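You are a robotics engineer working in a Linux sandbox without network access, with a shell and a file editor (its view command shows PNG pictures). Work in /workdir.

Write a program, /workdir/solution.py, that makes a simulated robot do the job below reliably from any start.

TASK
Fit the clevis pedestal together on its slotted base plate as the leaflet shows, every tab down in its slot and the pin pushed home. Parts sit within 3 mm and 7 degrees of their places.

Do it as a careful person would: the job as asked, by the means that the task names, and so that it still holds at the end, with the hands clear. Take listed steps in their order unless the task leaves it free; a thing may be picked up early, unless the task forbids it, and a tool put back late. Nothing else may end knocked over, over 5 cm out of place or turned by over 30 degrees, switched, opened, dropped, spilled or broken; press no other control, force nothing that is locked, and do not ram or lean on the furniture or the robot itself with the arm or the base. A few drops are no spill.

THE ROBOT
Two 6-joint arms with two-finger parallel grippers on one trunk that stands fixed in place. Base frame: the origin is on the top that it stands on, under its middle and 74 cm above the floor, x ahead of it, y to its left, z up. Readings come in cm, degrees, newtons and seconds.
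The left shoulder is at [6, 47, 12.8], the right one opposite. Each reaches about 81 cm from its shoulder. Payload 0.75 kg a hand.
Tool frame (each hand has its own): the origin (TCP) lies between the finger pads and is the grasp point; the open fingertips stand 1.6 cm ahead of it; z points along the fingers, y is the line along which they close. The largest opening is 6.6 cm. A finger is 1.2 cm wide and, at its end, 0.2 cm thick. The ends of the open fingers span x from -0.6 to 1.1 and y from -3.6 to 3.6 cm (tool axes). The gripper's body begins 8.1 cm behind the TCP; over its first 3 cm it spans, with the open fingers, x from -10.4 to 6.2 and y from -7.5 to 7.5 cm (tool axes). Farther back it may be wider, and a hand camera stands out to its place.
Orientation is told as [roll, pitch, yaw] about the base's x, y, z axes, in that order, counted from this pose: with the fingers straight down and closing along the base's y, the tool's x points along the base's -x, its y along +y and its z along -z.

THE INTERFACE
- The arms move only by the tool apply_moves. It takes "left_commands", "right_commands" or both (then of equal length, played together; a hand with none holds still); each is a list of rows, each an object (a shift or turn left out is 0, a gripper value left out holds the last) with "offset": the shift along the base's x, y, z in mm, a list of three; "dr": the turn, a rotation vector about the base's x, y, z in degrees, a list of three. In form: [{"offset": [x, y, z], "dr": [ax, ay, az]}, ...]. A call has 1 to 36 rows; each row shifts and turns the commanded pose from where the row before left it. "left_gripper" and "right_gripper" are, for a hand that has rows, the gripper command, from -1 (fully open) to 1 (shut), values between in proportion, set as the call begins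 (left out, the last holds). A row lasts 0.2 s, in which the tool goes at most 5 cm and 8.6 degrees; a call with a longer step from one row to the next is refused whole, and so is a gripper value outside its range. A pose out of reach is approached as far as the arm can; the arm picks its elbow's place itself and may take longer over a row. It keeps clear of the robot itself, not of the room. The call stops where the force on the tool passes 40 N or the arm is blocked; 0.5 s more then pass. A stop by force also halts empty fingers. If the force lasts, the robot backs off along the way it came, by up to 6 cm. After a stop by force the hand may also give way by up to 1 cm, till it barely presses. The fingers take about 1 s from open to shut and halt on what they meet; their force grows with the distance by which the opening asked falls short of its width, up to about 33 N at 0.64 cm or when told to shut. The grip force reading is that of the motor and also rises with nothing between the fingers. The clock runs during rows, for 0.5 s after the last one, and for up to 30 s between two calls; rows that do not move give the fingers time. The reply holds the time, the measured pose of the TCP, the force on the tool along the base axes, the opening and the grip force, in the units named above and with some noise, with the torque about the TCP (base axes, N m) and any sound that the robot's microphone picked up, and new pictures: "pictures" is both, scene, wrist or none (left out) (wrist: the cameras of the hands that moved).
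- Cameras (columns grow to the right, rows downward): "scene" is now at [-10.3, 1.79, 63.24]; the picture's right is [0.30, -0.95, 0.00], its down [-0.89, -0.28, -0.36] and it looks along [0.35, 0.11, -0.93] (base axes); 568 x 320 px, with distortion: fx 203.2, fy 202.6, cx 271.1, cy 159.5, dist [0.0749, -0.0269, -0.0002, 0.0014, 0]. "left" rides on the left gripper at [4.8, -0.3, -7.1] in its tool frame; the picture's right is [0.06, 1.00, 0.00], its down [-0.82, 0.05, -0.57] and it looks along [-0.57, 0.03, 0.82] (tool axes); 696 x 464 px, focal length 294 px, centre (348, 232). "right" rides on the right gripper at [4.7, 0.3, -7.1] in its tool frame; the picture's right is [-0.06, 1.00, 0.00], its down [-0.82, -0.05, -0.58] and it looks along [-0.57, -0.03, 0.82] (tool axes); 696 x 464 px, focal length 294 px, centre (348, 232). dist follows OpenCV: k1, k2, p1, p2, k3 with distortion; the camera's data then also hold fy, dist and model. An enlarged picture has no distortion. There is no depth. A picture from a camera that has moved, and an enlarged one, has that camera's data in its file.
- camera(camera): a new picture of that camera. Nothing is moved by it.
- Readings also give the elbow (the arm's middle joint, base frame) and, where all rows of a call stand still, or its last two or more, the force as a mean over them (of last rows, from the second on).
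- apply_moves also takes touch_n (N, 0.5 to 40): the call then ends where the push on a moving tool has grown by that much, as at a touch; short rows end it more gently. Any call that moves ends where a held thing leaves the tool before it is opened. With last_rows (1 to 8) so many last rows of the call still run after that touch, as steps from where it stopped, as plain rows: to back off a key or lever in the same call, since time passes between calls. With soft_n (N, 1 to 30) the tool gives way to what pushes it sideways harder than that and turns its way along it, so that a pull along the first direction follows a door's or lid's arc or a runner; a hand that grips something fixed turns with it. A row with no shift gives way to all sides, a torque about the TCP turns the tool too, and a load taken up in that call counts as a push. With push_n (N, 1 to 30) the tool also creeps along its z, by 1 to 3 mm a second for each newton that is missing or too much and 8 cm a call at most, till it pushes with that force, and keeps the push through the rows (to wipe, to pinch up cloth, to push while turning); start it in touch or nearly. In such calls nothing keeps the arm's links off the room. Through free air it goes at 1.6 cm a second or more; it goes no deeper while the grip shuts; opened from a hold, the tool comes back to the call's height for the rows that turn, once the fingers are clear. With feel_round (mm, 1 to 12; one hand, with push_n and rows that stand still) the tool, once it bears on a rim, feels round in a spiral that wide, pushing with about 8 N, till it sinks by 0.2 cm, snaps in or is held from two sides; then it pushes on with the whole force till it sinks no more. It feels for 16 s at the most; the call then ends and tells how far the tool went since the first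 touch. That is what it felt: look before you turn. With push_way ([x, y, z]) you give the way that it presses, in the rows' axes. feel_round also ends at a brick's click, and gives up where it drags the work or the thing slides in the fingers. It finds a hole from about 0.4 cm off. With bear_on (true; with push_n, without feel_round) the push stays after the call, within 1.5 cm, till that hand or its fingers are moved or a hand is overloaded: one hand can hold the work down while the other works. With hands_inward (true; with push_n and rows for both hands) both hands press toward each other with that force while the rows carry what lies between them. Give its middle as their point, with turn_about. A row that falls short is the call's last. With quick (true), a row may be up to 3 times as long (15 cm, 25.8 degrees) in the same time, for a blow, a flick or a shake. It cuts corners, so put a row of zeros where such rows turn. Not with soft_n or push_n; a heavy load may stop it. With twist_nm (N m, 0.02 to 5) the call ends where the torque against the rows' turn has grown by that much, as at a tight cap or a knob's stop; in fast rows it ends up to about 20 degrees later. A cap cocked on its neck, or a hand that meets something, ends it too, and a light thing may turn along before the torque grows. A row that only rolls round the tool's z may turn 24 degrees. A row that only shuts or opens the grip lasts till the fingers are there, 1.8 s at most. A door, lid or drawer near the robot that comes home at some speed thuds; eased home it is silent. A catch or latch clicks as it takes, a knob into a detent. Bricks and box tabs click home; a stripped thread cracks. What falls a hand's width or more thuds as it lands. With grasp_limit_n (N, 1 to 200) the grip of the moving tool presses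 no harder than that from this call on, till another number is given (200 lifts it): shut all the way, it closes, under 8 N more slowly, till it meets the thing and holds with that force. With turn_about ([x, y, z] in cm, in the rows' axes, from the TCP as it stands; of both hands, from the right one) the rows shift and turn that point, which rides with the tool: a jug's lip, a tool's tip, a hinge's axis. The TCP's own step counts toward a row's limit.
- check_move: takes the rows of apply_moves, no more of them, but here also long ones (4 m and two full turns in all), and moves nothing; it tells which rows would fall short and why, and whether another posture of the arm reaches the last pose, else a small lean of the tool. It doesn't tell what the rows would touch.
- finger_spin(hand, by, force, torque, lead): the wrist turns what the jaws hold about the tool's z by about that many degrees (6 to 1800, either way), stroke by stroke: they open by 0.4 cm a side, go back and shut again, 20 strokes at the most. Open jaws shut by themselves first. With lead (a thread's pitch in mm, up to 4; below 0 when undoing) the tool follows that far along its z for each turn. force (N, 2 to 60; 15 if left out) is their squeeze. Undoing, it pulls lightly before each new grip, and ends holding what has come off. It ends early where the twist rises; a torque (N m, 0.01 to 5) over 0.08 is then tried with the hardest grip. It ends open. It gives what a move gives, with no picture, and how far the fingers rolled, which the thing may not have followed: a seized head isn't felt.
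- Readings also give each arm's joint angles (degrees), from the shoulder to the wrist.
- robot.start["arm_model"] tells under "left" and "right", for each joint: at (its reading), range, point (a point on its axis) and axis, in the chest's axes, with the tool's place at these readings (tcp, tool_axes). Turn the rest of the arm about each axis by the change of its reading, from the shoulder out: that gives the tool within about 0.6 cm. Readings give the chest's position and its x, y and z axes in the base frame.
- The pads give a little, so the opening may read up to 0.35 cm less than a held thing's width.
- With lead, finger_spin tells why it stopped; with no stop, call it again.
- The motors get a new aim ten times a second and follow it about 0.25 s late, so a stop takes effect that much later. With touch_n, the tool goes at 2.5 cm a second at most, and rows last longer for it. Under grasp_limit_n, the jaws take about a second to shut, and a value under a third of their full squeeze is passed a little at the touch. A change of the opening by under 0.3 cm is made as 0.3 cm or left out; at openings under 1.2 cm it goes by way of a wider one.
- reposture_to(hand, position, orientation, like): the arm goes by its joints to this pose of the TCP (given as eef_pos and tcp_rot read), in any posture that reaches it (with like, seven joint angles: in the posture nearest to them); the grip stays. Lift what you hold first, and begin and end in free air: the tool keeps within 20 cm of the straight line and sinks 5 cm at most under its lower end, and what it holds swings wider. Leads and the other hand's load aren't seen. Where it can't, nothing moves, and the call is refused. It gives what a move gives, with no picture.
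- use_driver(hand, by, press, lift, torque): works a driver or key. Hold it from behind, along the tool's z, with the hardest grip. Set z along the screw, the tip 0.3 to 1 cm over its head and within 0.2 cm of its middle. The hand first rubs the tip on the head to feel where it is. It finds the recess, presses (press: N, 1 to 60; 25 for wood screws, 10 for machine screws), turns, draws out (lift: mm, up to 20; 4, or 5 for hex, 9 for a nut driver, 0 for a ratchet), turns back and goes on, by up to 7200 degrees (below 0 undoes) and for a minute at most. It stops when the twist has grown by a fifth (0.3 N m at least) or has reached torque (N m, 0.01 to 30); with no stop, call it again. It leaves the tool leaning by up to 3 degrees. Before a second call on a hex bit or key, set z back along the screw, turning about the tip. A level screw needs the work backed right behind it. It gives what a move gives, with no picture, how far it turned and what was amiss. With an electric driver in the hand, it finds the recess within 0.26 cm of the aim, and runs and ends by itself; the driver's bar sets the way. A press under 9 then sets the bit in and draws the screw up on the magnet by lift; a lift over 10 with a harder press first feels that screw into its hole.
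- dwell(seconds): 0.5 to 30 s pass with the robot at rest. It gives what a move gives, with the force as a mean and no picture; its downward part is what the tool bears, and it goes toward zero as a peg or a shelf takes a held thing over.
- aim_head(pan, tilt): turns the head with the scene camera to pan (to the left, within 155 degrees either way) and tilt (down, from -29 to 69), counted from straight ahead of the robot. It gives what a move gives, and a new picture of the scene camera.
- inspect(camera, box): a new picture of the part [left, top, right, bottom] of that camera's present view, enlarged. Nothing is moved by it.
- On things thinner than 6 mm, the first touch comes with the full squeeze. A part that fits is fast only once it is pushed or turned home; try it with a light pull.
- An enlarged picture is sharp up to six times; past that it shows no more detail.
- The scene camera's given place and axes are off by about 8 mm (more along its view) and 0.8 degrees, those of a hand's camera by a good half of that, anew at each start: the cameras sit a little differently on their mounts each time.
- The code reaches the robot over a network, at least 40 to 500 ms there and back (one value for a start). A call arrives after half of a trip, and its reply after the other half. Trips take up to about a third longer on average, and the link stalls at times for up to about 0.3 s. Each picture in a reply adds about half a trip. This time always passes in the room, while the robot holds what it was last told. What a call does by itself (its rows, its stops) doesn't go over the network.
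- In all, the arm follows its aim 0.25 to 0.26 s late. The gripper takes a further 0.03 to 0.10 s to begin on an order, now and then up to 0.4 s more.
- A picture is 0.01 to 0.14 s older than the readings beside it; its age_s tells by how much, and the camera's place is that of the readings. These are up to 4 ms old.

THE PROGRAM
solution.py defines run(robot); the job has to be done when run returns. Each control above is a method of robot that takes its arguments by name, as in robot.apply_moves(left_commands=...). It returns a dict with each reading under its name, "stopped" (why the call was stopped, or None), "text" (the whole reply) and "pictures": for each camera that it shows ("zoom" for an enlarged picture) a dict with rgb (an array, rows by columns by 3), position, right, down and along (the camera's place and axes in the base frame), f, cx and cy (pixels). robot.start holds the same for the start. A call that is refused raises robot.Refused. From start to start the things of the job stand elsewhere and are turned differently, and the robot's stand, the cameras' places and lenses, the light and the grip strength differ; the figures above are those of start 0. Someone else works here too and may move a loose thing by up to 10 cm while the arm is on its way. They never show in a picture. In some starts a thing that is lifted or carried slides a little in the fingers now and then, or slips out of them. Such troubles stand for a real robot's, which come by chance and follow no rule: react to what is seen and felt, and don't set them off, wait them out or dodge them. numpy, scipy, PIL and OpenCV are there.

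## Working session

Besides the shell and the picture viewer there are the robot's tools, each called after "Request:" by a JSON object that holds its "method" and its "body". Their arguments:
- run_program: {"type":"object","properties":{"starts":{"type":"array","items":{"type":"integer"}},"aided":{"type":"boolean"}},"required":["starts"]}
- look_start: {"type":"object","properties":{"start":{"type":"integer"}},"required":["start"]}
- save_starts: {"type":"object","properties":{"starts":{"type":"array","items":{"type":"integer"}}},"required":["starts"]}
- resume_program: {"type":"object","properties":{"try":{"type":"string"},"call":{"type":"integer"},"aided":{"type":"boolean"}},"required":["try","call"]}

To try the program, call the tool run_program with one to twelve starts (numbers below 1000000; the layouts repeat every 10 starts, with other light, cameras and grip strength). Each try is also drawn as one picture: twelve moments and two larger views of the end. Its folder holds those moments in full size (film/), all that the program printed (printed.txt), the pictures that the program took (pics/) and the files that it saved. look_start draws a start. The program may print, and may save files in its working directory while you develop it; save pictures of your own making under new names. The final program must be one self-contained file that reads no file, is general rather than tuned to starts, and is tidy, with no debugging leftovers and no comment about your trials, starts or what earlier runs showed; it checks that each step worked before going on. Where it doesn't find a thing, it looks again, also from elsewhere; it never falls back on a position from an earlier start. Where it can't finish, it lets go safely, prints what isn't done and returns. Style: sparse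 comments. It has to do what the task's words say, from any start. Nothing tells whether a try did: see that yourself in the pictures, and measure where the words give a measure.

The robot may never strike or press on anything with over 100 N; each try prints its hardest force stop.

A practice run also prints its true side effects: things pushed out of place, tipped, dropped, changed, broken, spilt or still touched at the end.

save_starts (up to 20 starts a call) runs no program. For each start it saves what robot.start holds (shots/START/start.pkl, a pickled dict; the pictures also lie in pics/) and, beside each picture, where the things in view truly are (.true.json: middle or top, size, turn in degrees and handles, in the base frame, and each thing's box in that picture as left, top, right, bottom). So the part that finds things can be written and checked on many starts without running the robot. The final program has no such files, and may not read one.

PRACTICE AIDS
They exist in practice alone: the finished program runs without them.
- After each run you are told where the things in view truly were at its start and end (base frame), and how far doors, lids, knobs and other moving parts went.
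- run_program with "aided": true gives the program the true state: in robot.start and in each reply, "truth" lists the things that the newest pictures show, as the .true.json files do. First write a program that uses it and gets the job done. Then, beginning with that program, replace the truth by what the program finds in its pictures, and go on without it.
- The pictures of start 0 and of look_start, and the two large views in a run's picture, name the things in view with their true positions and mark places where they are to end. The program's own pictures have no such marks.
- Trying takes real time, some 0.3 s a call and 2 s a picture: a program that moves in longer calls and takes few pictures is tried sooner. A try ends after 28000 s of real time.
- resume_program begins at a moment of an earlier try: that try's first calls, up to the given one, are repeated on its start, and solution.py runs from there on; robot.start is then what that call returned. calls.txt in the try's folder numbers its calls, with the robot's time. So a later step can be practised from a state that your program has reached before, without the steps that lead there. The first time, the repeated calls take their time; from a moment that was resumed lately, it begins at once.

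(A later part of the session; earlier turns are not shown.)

```bash
cd /workdir && cat src/h_plan.py src/i_eyes.py; cat dev/dbg.py
```

```text
# ---------------------------------------------------------------- choosing grips

SLACK, PLAY, STANDOFF = 8.0, 3.5, 14.0
DEAREST = 14.0
NO_WAY = 2 * DEAREST, []


def awkwardness(arm, tools):
    """A rough cost of each of these tool poses for the arm."""
    wrist = tools[..., :3, :3] @ arm.chain.wrist + tools[..., :3, 3] - arm.chain.shoulder
    outward, ahead = unit(wrist * [1, 1, 0]), tools[..., :3, 2]
    aside, stretch = np.cross(Z, outward), np.linalg.norm(wrist, axis=-1) / arm.chain.span
    lean, roll = (np.arccos(c.clip(-1, 1)) for c in (-ahead[..., 2], (tools[..., :3, 1] * aside).sum(-1)))
    cost = ((lean / (40 * DEG)) ** 2 + 2 * (ahead * aside).sum(-1) ** 2 + 0.25 * (roll / (80 * DEG)) ** 3
            + (np.maximum(stretch - 0.88, 0) / 0.1) ** 2 + (np.maximum(stretch - 0.93, 0) / 0.017) ** 2)
    for T in arm.shunned:
        cost = cost + 4 * np.exp(-(((tools - T) / [0.5, 0.5, 0.5, 90]) ** 2).sum((-2, -1)))
    return np.where((stretch < 0.98) & (lean < 82 * DEG), cost, np.inf)


def backed(T, by):
    return T @ pose(-Z * by)


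class Options:
    """What it costs an arm to hold a part in one of some poses, for each grip; guessed first, tested on demand."""

    def __init__(self, arm, poses, grips, openings, points, away, extra=0.0):
        self.arm, self.poses, self.openings, self.points, self.away = arm, poses, openings, points, away
        self.grips, self.tools = grips, poses[:, None] @ grips
        self.cost = np.maximum(awkwardness(arm, self.tools), awkwardness(arm, pose(away) @ self.tools) - 0.5) + extra
        self.tested = np.zeros(self.cost.shape, bool)

    def confirmed(self, grip):
        """Whether this grip's best pose has been tested; tests it if not."""
        k = self.cost[:, grip].argmin()
        if self.tested[k, grip]:
            return True
        T, self.tested[k, grip] = self.tools[k, grip], True
        room = Bench.room(hand(T, min(self.openings[grip], WIDEST)), self.points)
        if (room > 0.4 and all(self.arm.reaches(P) for P in (T, shifted(T, self.away), backed(T, 35)))
                and all(Bench.room(hand(shifted(T, self.away * part), self.openings[grip] - 2 * PLAY), self.points) > 0.4
                        for part in (0.2, 0.4, 0.6))
                and self.arm.allowed(T, min(self.openings[grip], WIDEST))):
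            self.cost[k, grip] += 2.5 * max(1 - room / 5, 0) ** 2
        else:
            self.cost[k, grip] = np.inf
        return False

    def hold(self, grip, width, slack=SLACK):
        return Hold(self.arm, self.poses[self.cost[:, grip].argmin()], self.grips[grip], width, slack)


class Hold:
    """An arm's grip on a part, and the part's pose for which it is meant."""

    def __init__(self, arm, T, grip, width, slack=SLACK):
        self.arm, self.T, self.grip, self.width, self.slack = arm, T, grip, width, slack
        self.tool, self.opening = T @ grip, min(width + 2 * slack, WIDEST)


def cheapest(choices, width, slack):
    while (best := min(choices, key=lambda options: options.cost.min())).cost.min() < DEAREST:
        grip = best.cost.min(0).argmin()
        if best.confirmed(grip):
            return best.hold(grip, width, slack)
    return None


def pressing(bench, part):
    """The hold whose fingertips stand just off the part's crown."""
    kind, out = part.kind, bench.rig.base[:3, :3] @ part.kind.out
    side, width = np.cross(kind.out, Y), 13.0 * (kind.shape is BOSS)
    tips = np.array([pose(kind.crown, rot(Y * a * DEG) @ np.array([side * s, Y * s, -kind.out]).T) @ pose(-TIP)
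                     for a in range(-70, 71, 10) for s in PAIR])
    poses = np.array([shifted(T, out * STANDOFF) for T in bench.rig.base @ part.T @ kind.turns
                      if T[:3, :3] @ kind.out @ out > 0])
    slant = 3 * (1 + tips[:, :3, 2] @ kind.out)
    hold = cheapest([Options(arm, poses, tips, np.full(len(tips), width + 2 * PLAY), bench.obstacles(), out * 10, slant)
                     for arm in bench.arms if not arm.load], width, 0)
    if hold is None:
        raise Trouble(f'no hand can press the {kind.name} home')
    return hold


def pulling(bench, plate):
    """A free hand's hold on the base plate, between a hole and the rim."""
    points, grips = bench.obstacles()[len(BASE.cloud):], PLINTH.grips
    lever = np.abs((plate.T @ PLINTH.turns[:, None] @ grips)[..., 1, 3] - plate.at[1]) / 30
    slant = np.where(grips[:, 2, 2] < -0.95, 0, np.inf)
    return cheapest([Options(arm, plate.T @ PLINTH.turns, grips, PLINTH.widths + 2 * PLAY, points, 40 * Z, lever + slant)
                     for arm in bench.arms if not arm.load], PLINTH.widths[0], 2.5)


class Planner:
    """Finds how a part gets from where it is into a seat: in one hand, or passed from one to the other."""

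    def __init__(self, bench, part):
        self.bench, self.part, kind = bench, part, part.kind
        self.points, self.clearings = bench.obstacles(part), bench.clearings(part)
        self.grips, self.widths, self.costs = kind.grips, kind.widths, kind.costs.copy()
        holder = bench.holder(part)
        if holder:
            self.grips = np.concatenate([self.grips, inv(holder.hold)[None]])
            self.widths, self.costs = np.r_[self.widths, holder.width], np.r_[self.costs, 0]
        self.fitting = {len(kind.grips)}
        self.starts = self.options(part.T @ kind.turns, SLACK)
        for arm, start in self.starts.items():
            if holder or arm.load:
                start.cost[:], start.tested[:] = np.inf, True
                start.cost[0, -1] = 0 if arm is holder else np.inf

    def options(self, poses, slack, away=40 * Z, extra=lambda arm: 0):
        return {arm: Options(arm, poses, self.grips, self.widths + 2 * slack, self.points, away, extra(arm))
                for arm in self.bench.arms}

    @cached_property
    def ends(self):
        base, kind = self.bench.rig.base, self.part.kind
        goals = np.concatenate([base @ shifted(seat, kind.out * kind.short) @ kind.turns
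                                for seat in self.bench.vacant(kind)])
        return self.options(goals, PLAY, base[:3, :3] @ kind.out * (kind.gates[0] + 25),
                            lambda arm: np.linalg.norm(goals[:, :3, 3] - arm.chain.shoulder, axis=1)[:, None] / 500)

    def fits(self, grip):
        """Whether the grip is known to keep the hand off the part; tests it if not."""
        if grip in self.fitting:
            return True
        self.fitting.add(grip)
        if clearance(hand(self.grips[grip], self.widths[grip] + 4), self.part.shape.cloud) < 0.8:
            self.costs[grip] = np.inf
        return False

    def hold(self, options, grip):
        return options.hold(grip, self.widths[grip])

    def direct(self, starts, ends):
        """The cost and the holds of the best way in one hand."""
        arms = self.bench.arms
        while True:
            total = np.array([starts[arm].cost.min(0) + ends[arm].cost.min(0) + self.costs for arm in arms])
            if total.min() > DEAREST:
                return NO_WAY
            k, grip = np.unravel_index(total.argmin(), total.shape)
            start, end = starts[arms[k]], ends[arms[k]]
            if self.fits(grip) and start.confirmed(grip) and end.confirmed(grip):
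                return total.min(), [self.hold(start, grip), self.hold(end, grip)]

    def set_down(self, spots, rests):
        turns = np.array([spin @ R for R in rests for spin in spun(Z, 24)])
        poses = [pose((*spot, z), R) @ pose(-self.part.shape.middle)
                 for spot in spots for R, z in zip(turns, self.part.kind.heights(turns, False))]
        return self.direct(self.starts, self.options(np.array(poses), SLACK))

    def relayed(self):
        """By way of a bare place on the table, for a part that stands firmly; the holds end there."""
        for spot in self.clearings if self.part.shape is BOSS else ():
            cost, holds = self.set_down([spot], self.part.kind.rests[:1])
            if holds:
                yield cost + 2.5 + self.direct(self.options(holds[1].T @ self.part.kind.turns, SLACK), self.ends)[0], holds

    def shortlist(self, options, count=36):
        """The cheapest holds that stand the tests."""
        found, left = [], np.zeros(len(self.costs))
        while len(found) < count:
            total = options.cost.min(0) + self.costs + left
            grip = total.argmin()
            if total[grip] > DEAREST:
                break
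            if self.fits(grip) and options.confirmed(grip):
                found.append((total[grip] - left[grip], self.hold(options, grip)))
                alike = np.abs(self.grips - self.grips[grip])[:, :3].max(1) < (0.2, 0.2, 0.2, 5)
                left = left + 1.5 * alike.all(1)
                left[grip] = np.inf
        return found

    def meeting(self, giver, taker, turn):
        """The part's pose in which both hands can have it, low over a bare stretch of the table."""
        grips = giver.grip, turn @ taker.grip
        shut, nearing = hand(grips[0], giver.width + 2 * PLAY), hand(grips[1], taker.opening)
        pairs = (shut, hand(grips[1], taker.width)), (hand(grips[0], giver.width), nearing)
        if any(Bench.apart(*pair[::way]) < 4 for pair in pairs for way in PAIR):
            return None
        down, across = unit(grips[0][:3, 2] + grips[1][:3, 2]), unit(grips[0][:3, 2] - grips[1][:3, 2])
        world = np.array([-Z, -Y * giver.arm.side, np.cross(Z, Y * giver.arm.side)])
        R = world.T @ np.array([down, across, np.cross(down, across)])
        for spot, rise, yaw in product(self.clearings, (55, 80, 110, 150), (0, 25, -25)):
            T = pose((*spot, rise), rot(Z * yaw * DEG) @ R) @ pose(-self.part.shape.middle)
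            tools = [(arm, backed(T @ grip, by)) for arm, grip in zip((giver.arm, taker.arm), grips) for by in (0, 50)]
            if max(awkwardness(*tool) for tool in tools) < 5.5:
                hulls = [Body(body.shape, T @ body.T) for body in shut + nearing] + [Body(self.part.shape.envelope, T)]
                if Bench.room(hulls, self.points) > 15 and all(arm.reaches(tool) for arm, tool in tools):
                    return T
        return None

    def passed(self, limit):
        options = []
        for arm in self.bench.arms:
            givers = self.shortlist(self.starts[arm])
            takers = self.shortlist(self.ends[self.bench.other(arm)]) if givers else []
            for (a, giver), (b, taker) in product(givers, takers):
                grips = self.part.kind.turns @ taker.grip
                angles = np.arccos((grips[:, :3, 2] @ giver.grip[:3, 2]).clip(-1, 1)) / DEG
                apart = np.linalg.norm((grips - giver.grip)[:, :3] @ np.r_[TIP, 1], axis=1)
                costs = a + b + 2.5 + ((angles - 105) / 40) ** 2 + 10 / (apart + 1)
                options += [(costs[k], giver, taker, self.part.kind.turns[k])
                            for k in np.nonzero((angles > 60) & (angles < 155) & (apart > 10) & (costs < limit))[0]]
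        for cost, giver, taker, turn in sorted(options, key=lambda option: option[0])[:1500]:
            T = self.meeting(giver, taker, turn)
            if T is not None:
                return cost, [giver, Hold(giver.arm, T, giver.grip, giver.width),
                              Hold(taker.arm, T @ turn, taker.grip, taker.width), taker]
        return NO_WAY

    def holds(self):
        """The holds from the first to the last, and whether they end at a seat."""
        (cost, holds), seated = self.direct(self.starts, self.ends), True
        for other in self.relayed() if cost > 5 else ():
            if other[0] < cost:
                (cost, holds), seated = other, False
        if cost > 6 and (other := self.passed(cost))[1]:
            (cost, holds), seated = other, True
        self.cost = cost  #D
        return (holds, seated) if holds else (self.aside(), False)

    def aside(self):
        """The holds that leave the part on a bare stretch of the table."""
        holds = self.set_down(self.clearings, self.part.kind.rests)[1]
        if not holds:
            raise Trouble(f'no grip suits the {self.part.kind.name}')
        return holds


# ---------------------------------------------------------------- keeping track of the parts

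class Scene(Bench):
    """Finds and measures the base plate and the parts."""

    def vacant(self, kind):
        return [seat for seat in kind.seats if not any(part.seat is seat for part in self.built)]

    def missing(self):
        return [kind for kind in STEPS for _ in range(len(self.vacant(kind)) - sum(p.kind is kind for p in self.loose))]

    def cover(self, *but):
        return [body for body in self.things() + [self.trunk] if body not in but]

    def survey(self):
        """Looks over the table with the hands out of the way, and finds the base plate again."""
        self.park()
        survey = Survey(self.rig.panorama())
        self.rig.loosen(2, 1)
        if not self.rig.state[:2].any() or not self.rig.register([survey.view], self.built, self.loose + [self.trunk]):
            steel = survey.grown(survey.grown(survey.hue == STEEL, 4), -22) & survey.table & ~survey.covered(self.trunk)
            state, cov = self.rig.state.copy(), self.rig.cov.copy()
            for lead in survey.leads(PLINTH, steel, np.zeros_like(steel), False, 5):
                self.rig.put(nearest(PLINTH, lead.T, self.rig.base))
                if self.rig.register([survey.view], self.built, [self.trunk]):
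                    break
                self.rig.state[:], self.rig.cov[:] = state, cov
            else:
                keep(self, survey)  #D
                raise Trouble('the base plate is not to be seen')
        return survey

    def calibrate(self, arm):
        """Learns the arm's errors from how the base plate shows in a few postures."""
        for place, yaw, lean in (((0, 50, 136), -90, 0), ((0, 10, 100), -20, 0), ((30, 70, 100), -120, 30)):
            T = facing(self.rig.base[:3, 3] + np.array(place) * [1, arm.side, 1], yaw * arm.side, lean)
            if arm.reaches(T):
                self.travel(arm, T, finish=4)
                self.rig.register([self.rig.view(arm.name)], self.built, [])
        self.park()

    def begin(self):
        for arm in self.arms:
            self.travel(arm, self.rest(arm), finish=6)
            self.rig.sight_fingers(arm)
        self.survey()
        for arm in self.arms:
            self.calibrate(arm)
        survey = self.survey()
        self.boards, self.outline = survey.boards(), survey.outline()
        self.loose = survey.find(self.missing(), self.assembly() + [self.trunk], self.boards)
        self.racks = [Body(part.kind.rack, part.T) for part in self.loose
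                      if part.kind.rack and part.T[2, 2] > 0.99 and any(over(board, part.at) for board in self.boards)]
        if any(part.kind.short and part.T[:3, 0] @ self.rig.base[:3, 0] < 0 for part in self.loose):
            self.rig.state[2] += np.pi
        snap('survey', [survey.view], self.loose + self.assembly())  #D
        keep(self, survey)  #D

    def search(self):
        """Brings the list of loose parts up to date, and looks for missing ones however they may lie."""
        lost = [part for part in self.loose if part.doubted]
        survey = self.survey()
        for part in [part for part in self.loose if not self.holder(part)]:
            found = fit([survey.view], [part], self.cover(part), spread(1.5, 1), tries=1)
            if part.doubted or found.share < 0.55 and not any(arm.load for arm in self.arms):
                self.loose.remove(part)
        note('search', [k.name for k in self.missing()])  #D
        if lost:  #D
            keep(self, survey, self.around(lost[0].at * [1, 1, 0] + 20 * Z), lost)  #D
        self.loose += survey.find(self.missing(), self.assembly() + self.loose + [self.trunk], self.boards)
        snap('search', [survey.view], self.loose + self.assembly())  #D

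    def around(self, target):
        """Views of a place from several sides, taken from well above it."""
        views = []
        for arm in (arm for arm in self.arms if not arm.load):
            for yaw in bearing(target - arm.chain.shoulder) + np.array([-45, 55]) * arm.side:
                T = self.aimed(arm, target, yaw, 12, 280)
                if arm.reaches(T) and self.room(hand(T, WIDEST), self.obstacles()) > 20:
                    self.travel(arm, T, finish=5)
                    views.append(self.rig.view(arm.name, target, 320))
            self.park()
        return views

    def spot(self, arm, part, S, earlier=()):
        """Measures a part with this hand's camera; gives its pose and the views."""
        middle, cover = carry(part.T, part.shape.middle), self.cover(part)
        views = [*earlier, self.rig.view(arm.name, middle, 70 + 2.6 * part.shape.radius)]
        body = Body(part.shape, fit(views, [part], cover, S, middle).move @ part.T)
        found = fit(views[-1:], [body], cover, spread(0.7, 0.3), middle, 2)
        body.T = found.move @ body.T
        note('  spot %.2f %.0f' % (found.share, found.amount), gap(body.T, part.T) / [1, 1, 1, DEG, DEG, DEG], found.z[:3] * .7)  #D
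        snap('spot', views, [body], cover)  #D
        if found.share < 0.5:
            part.doubted = True
            raise Trouble(f'the {part.kind.name} is not where it was')
        return body.T, views

    def views(self, body, arm):
        """Both hands' pictures of a body near the base plate, their cameras put right by that plate."""
        middle = carry(body.T, body.shape.middle)
        self.rig.loosen(0.7, 0.4)
        views = [self.rig.view(arm.name), self.rig.view(self.other(arm).name, middle, 160 + body.shape.radius)]
        views = self.rig.register(views, self.built, self.loose + [self.trunk])
        if not views:
            raise Trouble('the base plate is not where it was')
        return views

    def measure(self, views, part, guesses, S, pivot, cover):
        """The part's pose near one of the guesses, and the fit there."""
        tried = [(fit(views, [Body(part.shape, T)], cover, S, pivot), T) for T in guesses]
        found, T = max(tried, key=lambda option: option[0].amount * option[0].share)
        T = found.move @ T
        found = fit(views, [Body(part.shape, T)], cover, spread(0.6, 0.9), pivot, 0)
        return found.move @ T, found

    def look(self, arm):
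        """Measures how the part lies in the hand; gives the views."""
        part = arm.load
        part.T = arm.T @ arm.hold
        views = self.views(part, arm)
        tool, cover = arm.T, self.cover(part)
        for mm, angles in ((4, [0]), (7, range(-60, 61, 12))):
            guesses = [tool @ motion(np.r_[0, 0, 0, Y * angle * DEG], TIP) @ arm.hold for angle in angles]
            T, found = self.measure(views, part, guesses, spread((mm, 1.5, mm), (2, 6, 2), tool), carry(tool, TIP), cover)
            if min(found.shares, default=0) > 0.6:
                break
        note('  look', np.array(found.shares), '%.0f' % found.amount, gap(inv(tool) @ T @ inv(arm.hold), np.eye(4)) / [1, 1, 1, DEG, DEG, DEG], 'base', self.rig.state[:3] / [1, 1, DEG])  #D
        snap('look', views, [Body(part.shape, T)] + self.assembly())  #D
        if found.share < 0.45:
            raise Trouble(f'the {part.kind.name} is not to be seen in the hand')
        part.T, arm.hold = T, inv(tool) @ T
        return views

    def audit(self, views, parts):
        """Where built parts are on the base plate, as far as the views show them; None for those that are gone."""
        base, cover = self.rig.base, self.cover()
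        for part in parts:
            body = cover[self.built.index(part)]
            others = [thing for thing in cover if thing is not body]
            found = fit(views, [body], others, spread(0.4, 0.8), tries=0)
            T = found.move @ body.T
            if found.extent > (45 if part.home else 15):
                if found.share < 0.7 or not part.home or part.kind.short:
                    S = spread(1 + 1.5 * abs(part.kind.out), (4, 4, 2), base)
                    T, found = self.measure(views, part, [body.T], S, body.at, others)
                yield part, inv(base) @ T if found.share > 0.42 else None

    @staticmethod
    def entered(kind, T, seat):
        out = (T - seat)[:3, 3] @ kind.out
        off, askew = deviation(kind, T, shifted(seat, kind.out * out))
        return off < 4.5 and askew < 11 * DEG and -5 < out < np.median(kind.gates) - 1.5

    def lodge(self, part, seat):
        """Counts a loose part as built, though not as home until that is seen."""
        self.loose.remove(part)
        self.built.append(part)
        part.T = nearest(part.kind, inv(self.rig.base) @ part.T, seat)
        part.seat, part.home, part.presses = seat, False, 0

    def dislodge(self, part):
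        self.built.remove(part)
        self.loose.append(part)
        part.T, part.seat = self.rig.base @ part.T, None

    def review(self, views):
        """Sees which of the built parts are home, and which are not in their seats at all."""
        for part, T in list(self.audit(views, self.built[1:])):
            part.doubted, T = T is None, part.T if T is None else T
            if not part.home or part.doubted or deviation(part.kind, T, part.seat)[0] > 1.2:  #D
                note('  review', part.kind.name, part.doubted, gap(T, part.seat) / [1, 1, 1, DEG, DEG, DEG])  #D
            limits = (2.2, 5 * DEG) if part.home or part.presses > 2 else (1.3, 3 * DEG)
            part.home = np.less(deviation(part.kind, T, part.seat), limits).all()
            part.T = motion(gap(T, part.seat) / 2, part.seat[:3, 3]) @ part.seat if part.home else T
            if part.doubted or not self.entered(part.kind, T, part.seat):
                note('  UNSEATED', part.kind.name)  #D
                self.dislodge(part)
        snap('review', views[:2], self.assembly()[::-1])  #D
        if any(part.doubted for part in self.loose):
            raise Trouble('a part did not stay in its seat')




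import pickle, time, os
np.set_printoptions(suppress=True, precision=2, linewidth=250)
cv2.setNumThreads(1)
_D = {'n': 0, 'job': None, 'log': None}
def watch_job(job):
    _D['job'] = job; _D['log'] = open('log.txt', 'w')
def note(*a):
    if _D['log']: print('%.0f' % _D['job'].link.readings['clock'], *a, file=_D['log'], flush=True)
def describe(h):
    T = h.tool; return f"| {h.arm.name[0]} tip{carry(h.grip,TIP).round()} at{T[:3,3].round()} z{T[:3,2]} face{np.arctan2(-T[1,0],-T[0,0])/DEG:.0f}"
def snap(tag, views, bodies, others=()):
    if not _D['log']: return
    ims = []
    for view in views:
        im = (255 * (view.rgb / 255.) ** .75).astype(np.uint8)
        for k, group in enumerate([bodies[:1], bodies[1:]]):
            if group:
                t = Trace(view, group, [o for o in list(bodies) + list(others) if o not in group], limit=2500)
                for p in view.project(t.points): cv2.circle(im, tuple((p * 16).round().astype(int)), 7, [(255, 0, 0), (255, 255, 0)][k], -1, cv2.LINE_AA, 4)
        ims.append((im[::-1, ::-1, ::-1] if view.name != 'scene' else im[..., ::-1]))
    h = min(len(i) for i in ims)
    cv2.imwrite('d%04.0f_%s.jpg' % (_D['job'].link.readings['clock'], tag), np.hstack([i[:h] for i in ims]))
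def keep(job, survey, views=(), lost=()):
    if not _D['log']: return
    pack = lambda v: dict(name=v.name, rgb=cv2.imencode('.png', v.rgb)[1], f=v.f, cx=v.centre[0] + .5, cy=v.centre[1] + .5, T=v.T, told=v.told, q=v.q)
    truth = job.link.call('camera', camera='scene').get('truth')
    pickle.dump(dict(views=[pack(v) for v in [survey.view, *views]], truth=truth, job=save_job(job, False), lost=[(p.kind.name, p.T) for p in lost], start={k: v for k, v in (_D.get('start0') or job.link.robot.start).items() if k != 'pictures'}),
                open('pan%04.0f.pkl' % job.link.readings['clock'], 'wb'))
import io, zlib, base64
def _table(robot):
    t = {k: v for k, v in globals().items() if isinstance(v, (Shape, Kind)) or (isinstance(v, type) and v.__module__ == Shape.__module__)}
    for i, k in enumerate(STEPS):
        t['k%d' % i] = k
        if k.rack: t['r%d' % i] = k.rack
        for j, s in enumerate(k.seats): t['s%d_%d' % (i, j)] = s
    t['robot'] = robot
    return t
def save_job(job, write=True):
    if not _D['log']: return
    ids = {id(v): k for k, v in _table(job.link.robot).items()}
    class P(pickle.Pickler):
        def persistent_id(self, o):
            if isinstance(o, np.ndarray) and o.ndim == 3 and o.dtype == np.uint8: return ('rgb', o.shape)
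            return ids.get(id(o))
        def reducer_override(self, o):
            if id(type(o)) in ids: return (object.__new__, (type(o),), dict(vars(o)))
            return NotImplemented
    b = io.BytesIO(); P(b).dump((job, job.link.robot.start.get('arm_model'), _D.get('start0') or job.link.robot.start))
    if not write: return zlib.compress(b.getvalue())
    open('job_%04.0f_%d.z' % (job.link.readings['clock'], _D['n']), 'wb').write(zlib.compress(b.getvalue()))
def load_job(blob, robot):
    t = _table(robot)
    class U(pickle.Unpickler):
        def persistent_load(self, k): return np.zeros(k[1], np.uint8) if isinstance(k, tuple) else t[k]
    job, _, _D['start0'] = U(io.BytesIO(zlib.decompress(blob))).load()
    for arm in job.arms: arm.offsets = job.rig.state[job.rig.OFFSETS[arm.name]]
    return job
def count(control, reply):
    _D['n'] += 1
    if reply.get('clock', 0) > _D.get('cap', 1500): raise RuntimeError('cap')
    if reply.get('stopped'): note('    STOP', control, reply['stopped'])
    text = reply.get('text', '')
    if 'sound' in text or 'heard' in text: note('    SOUND', [l for l in text.split('\n') if 'sound' in l or 'heard' in l])
```

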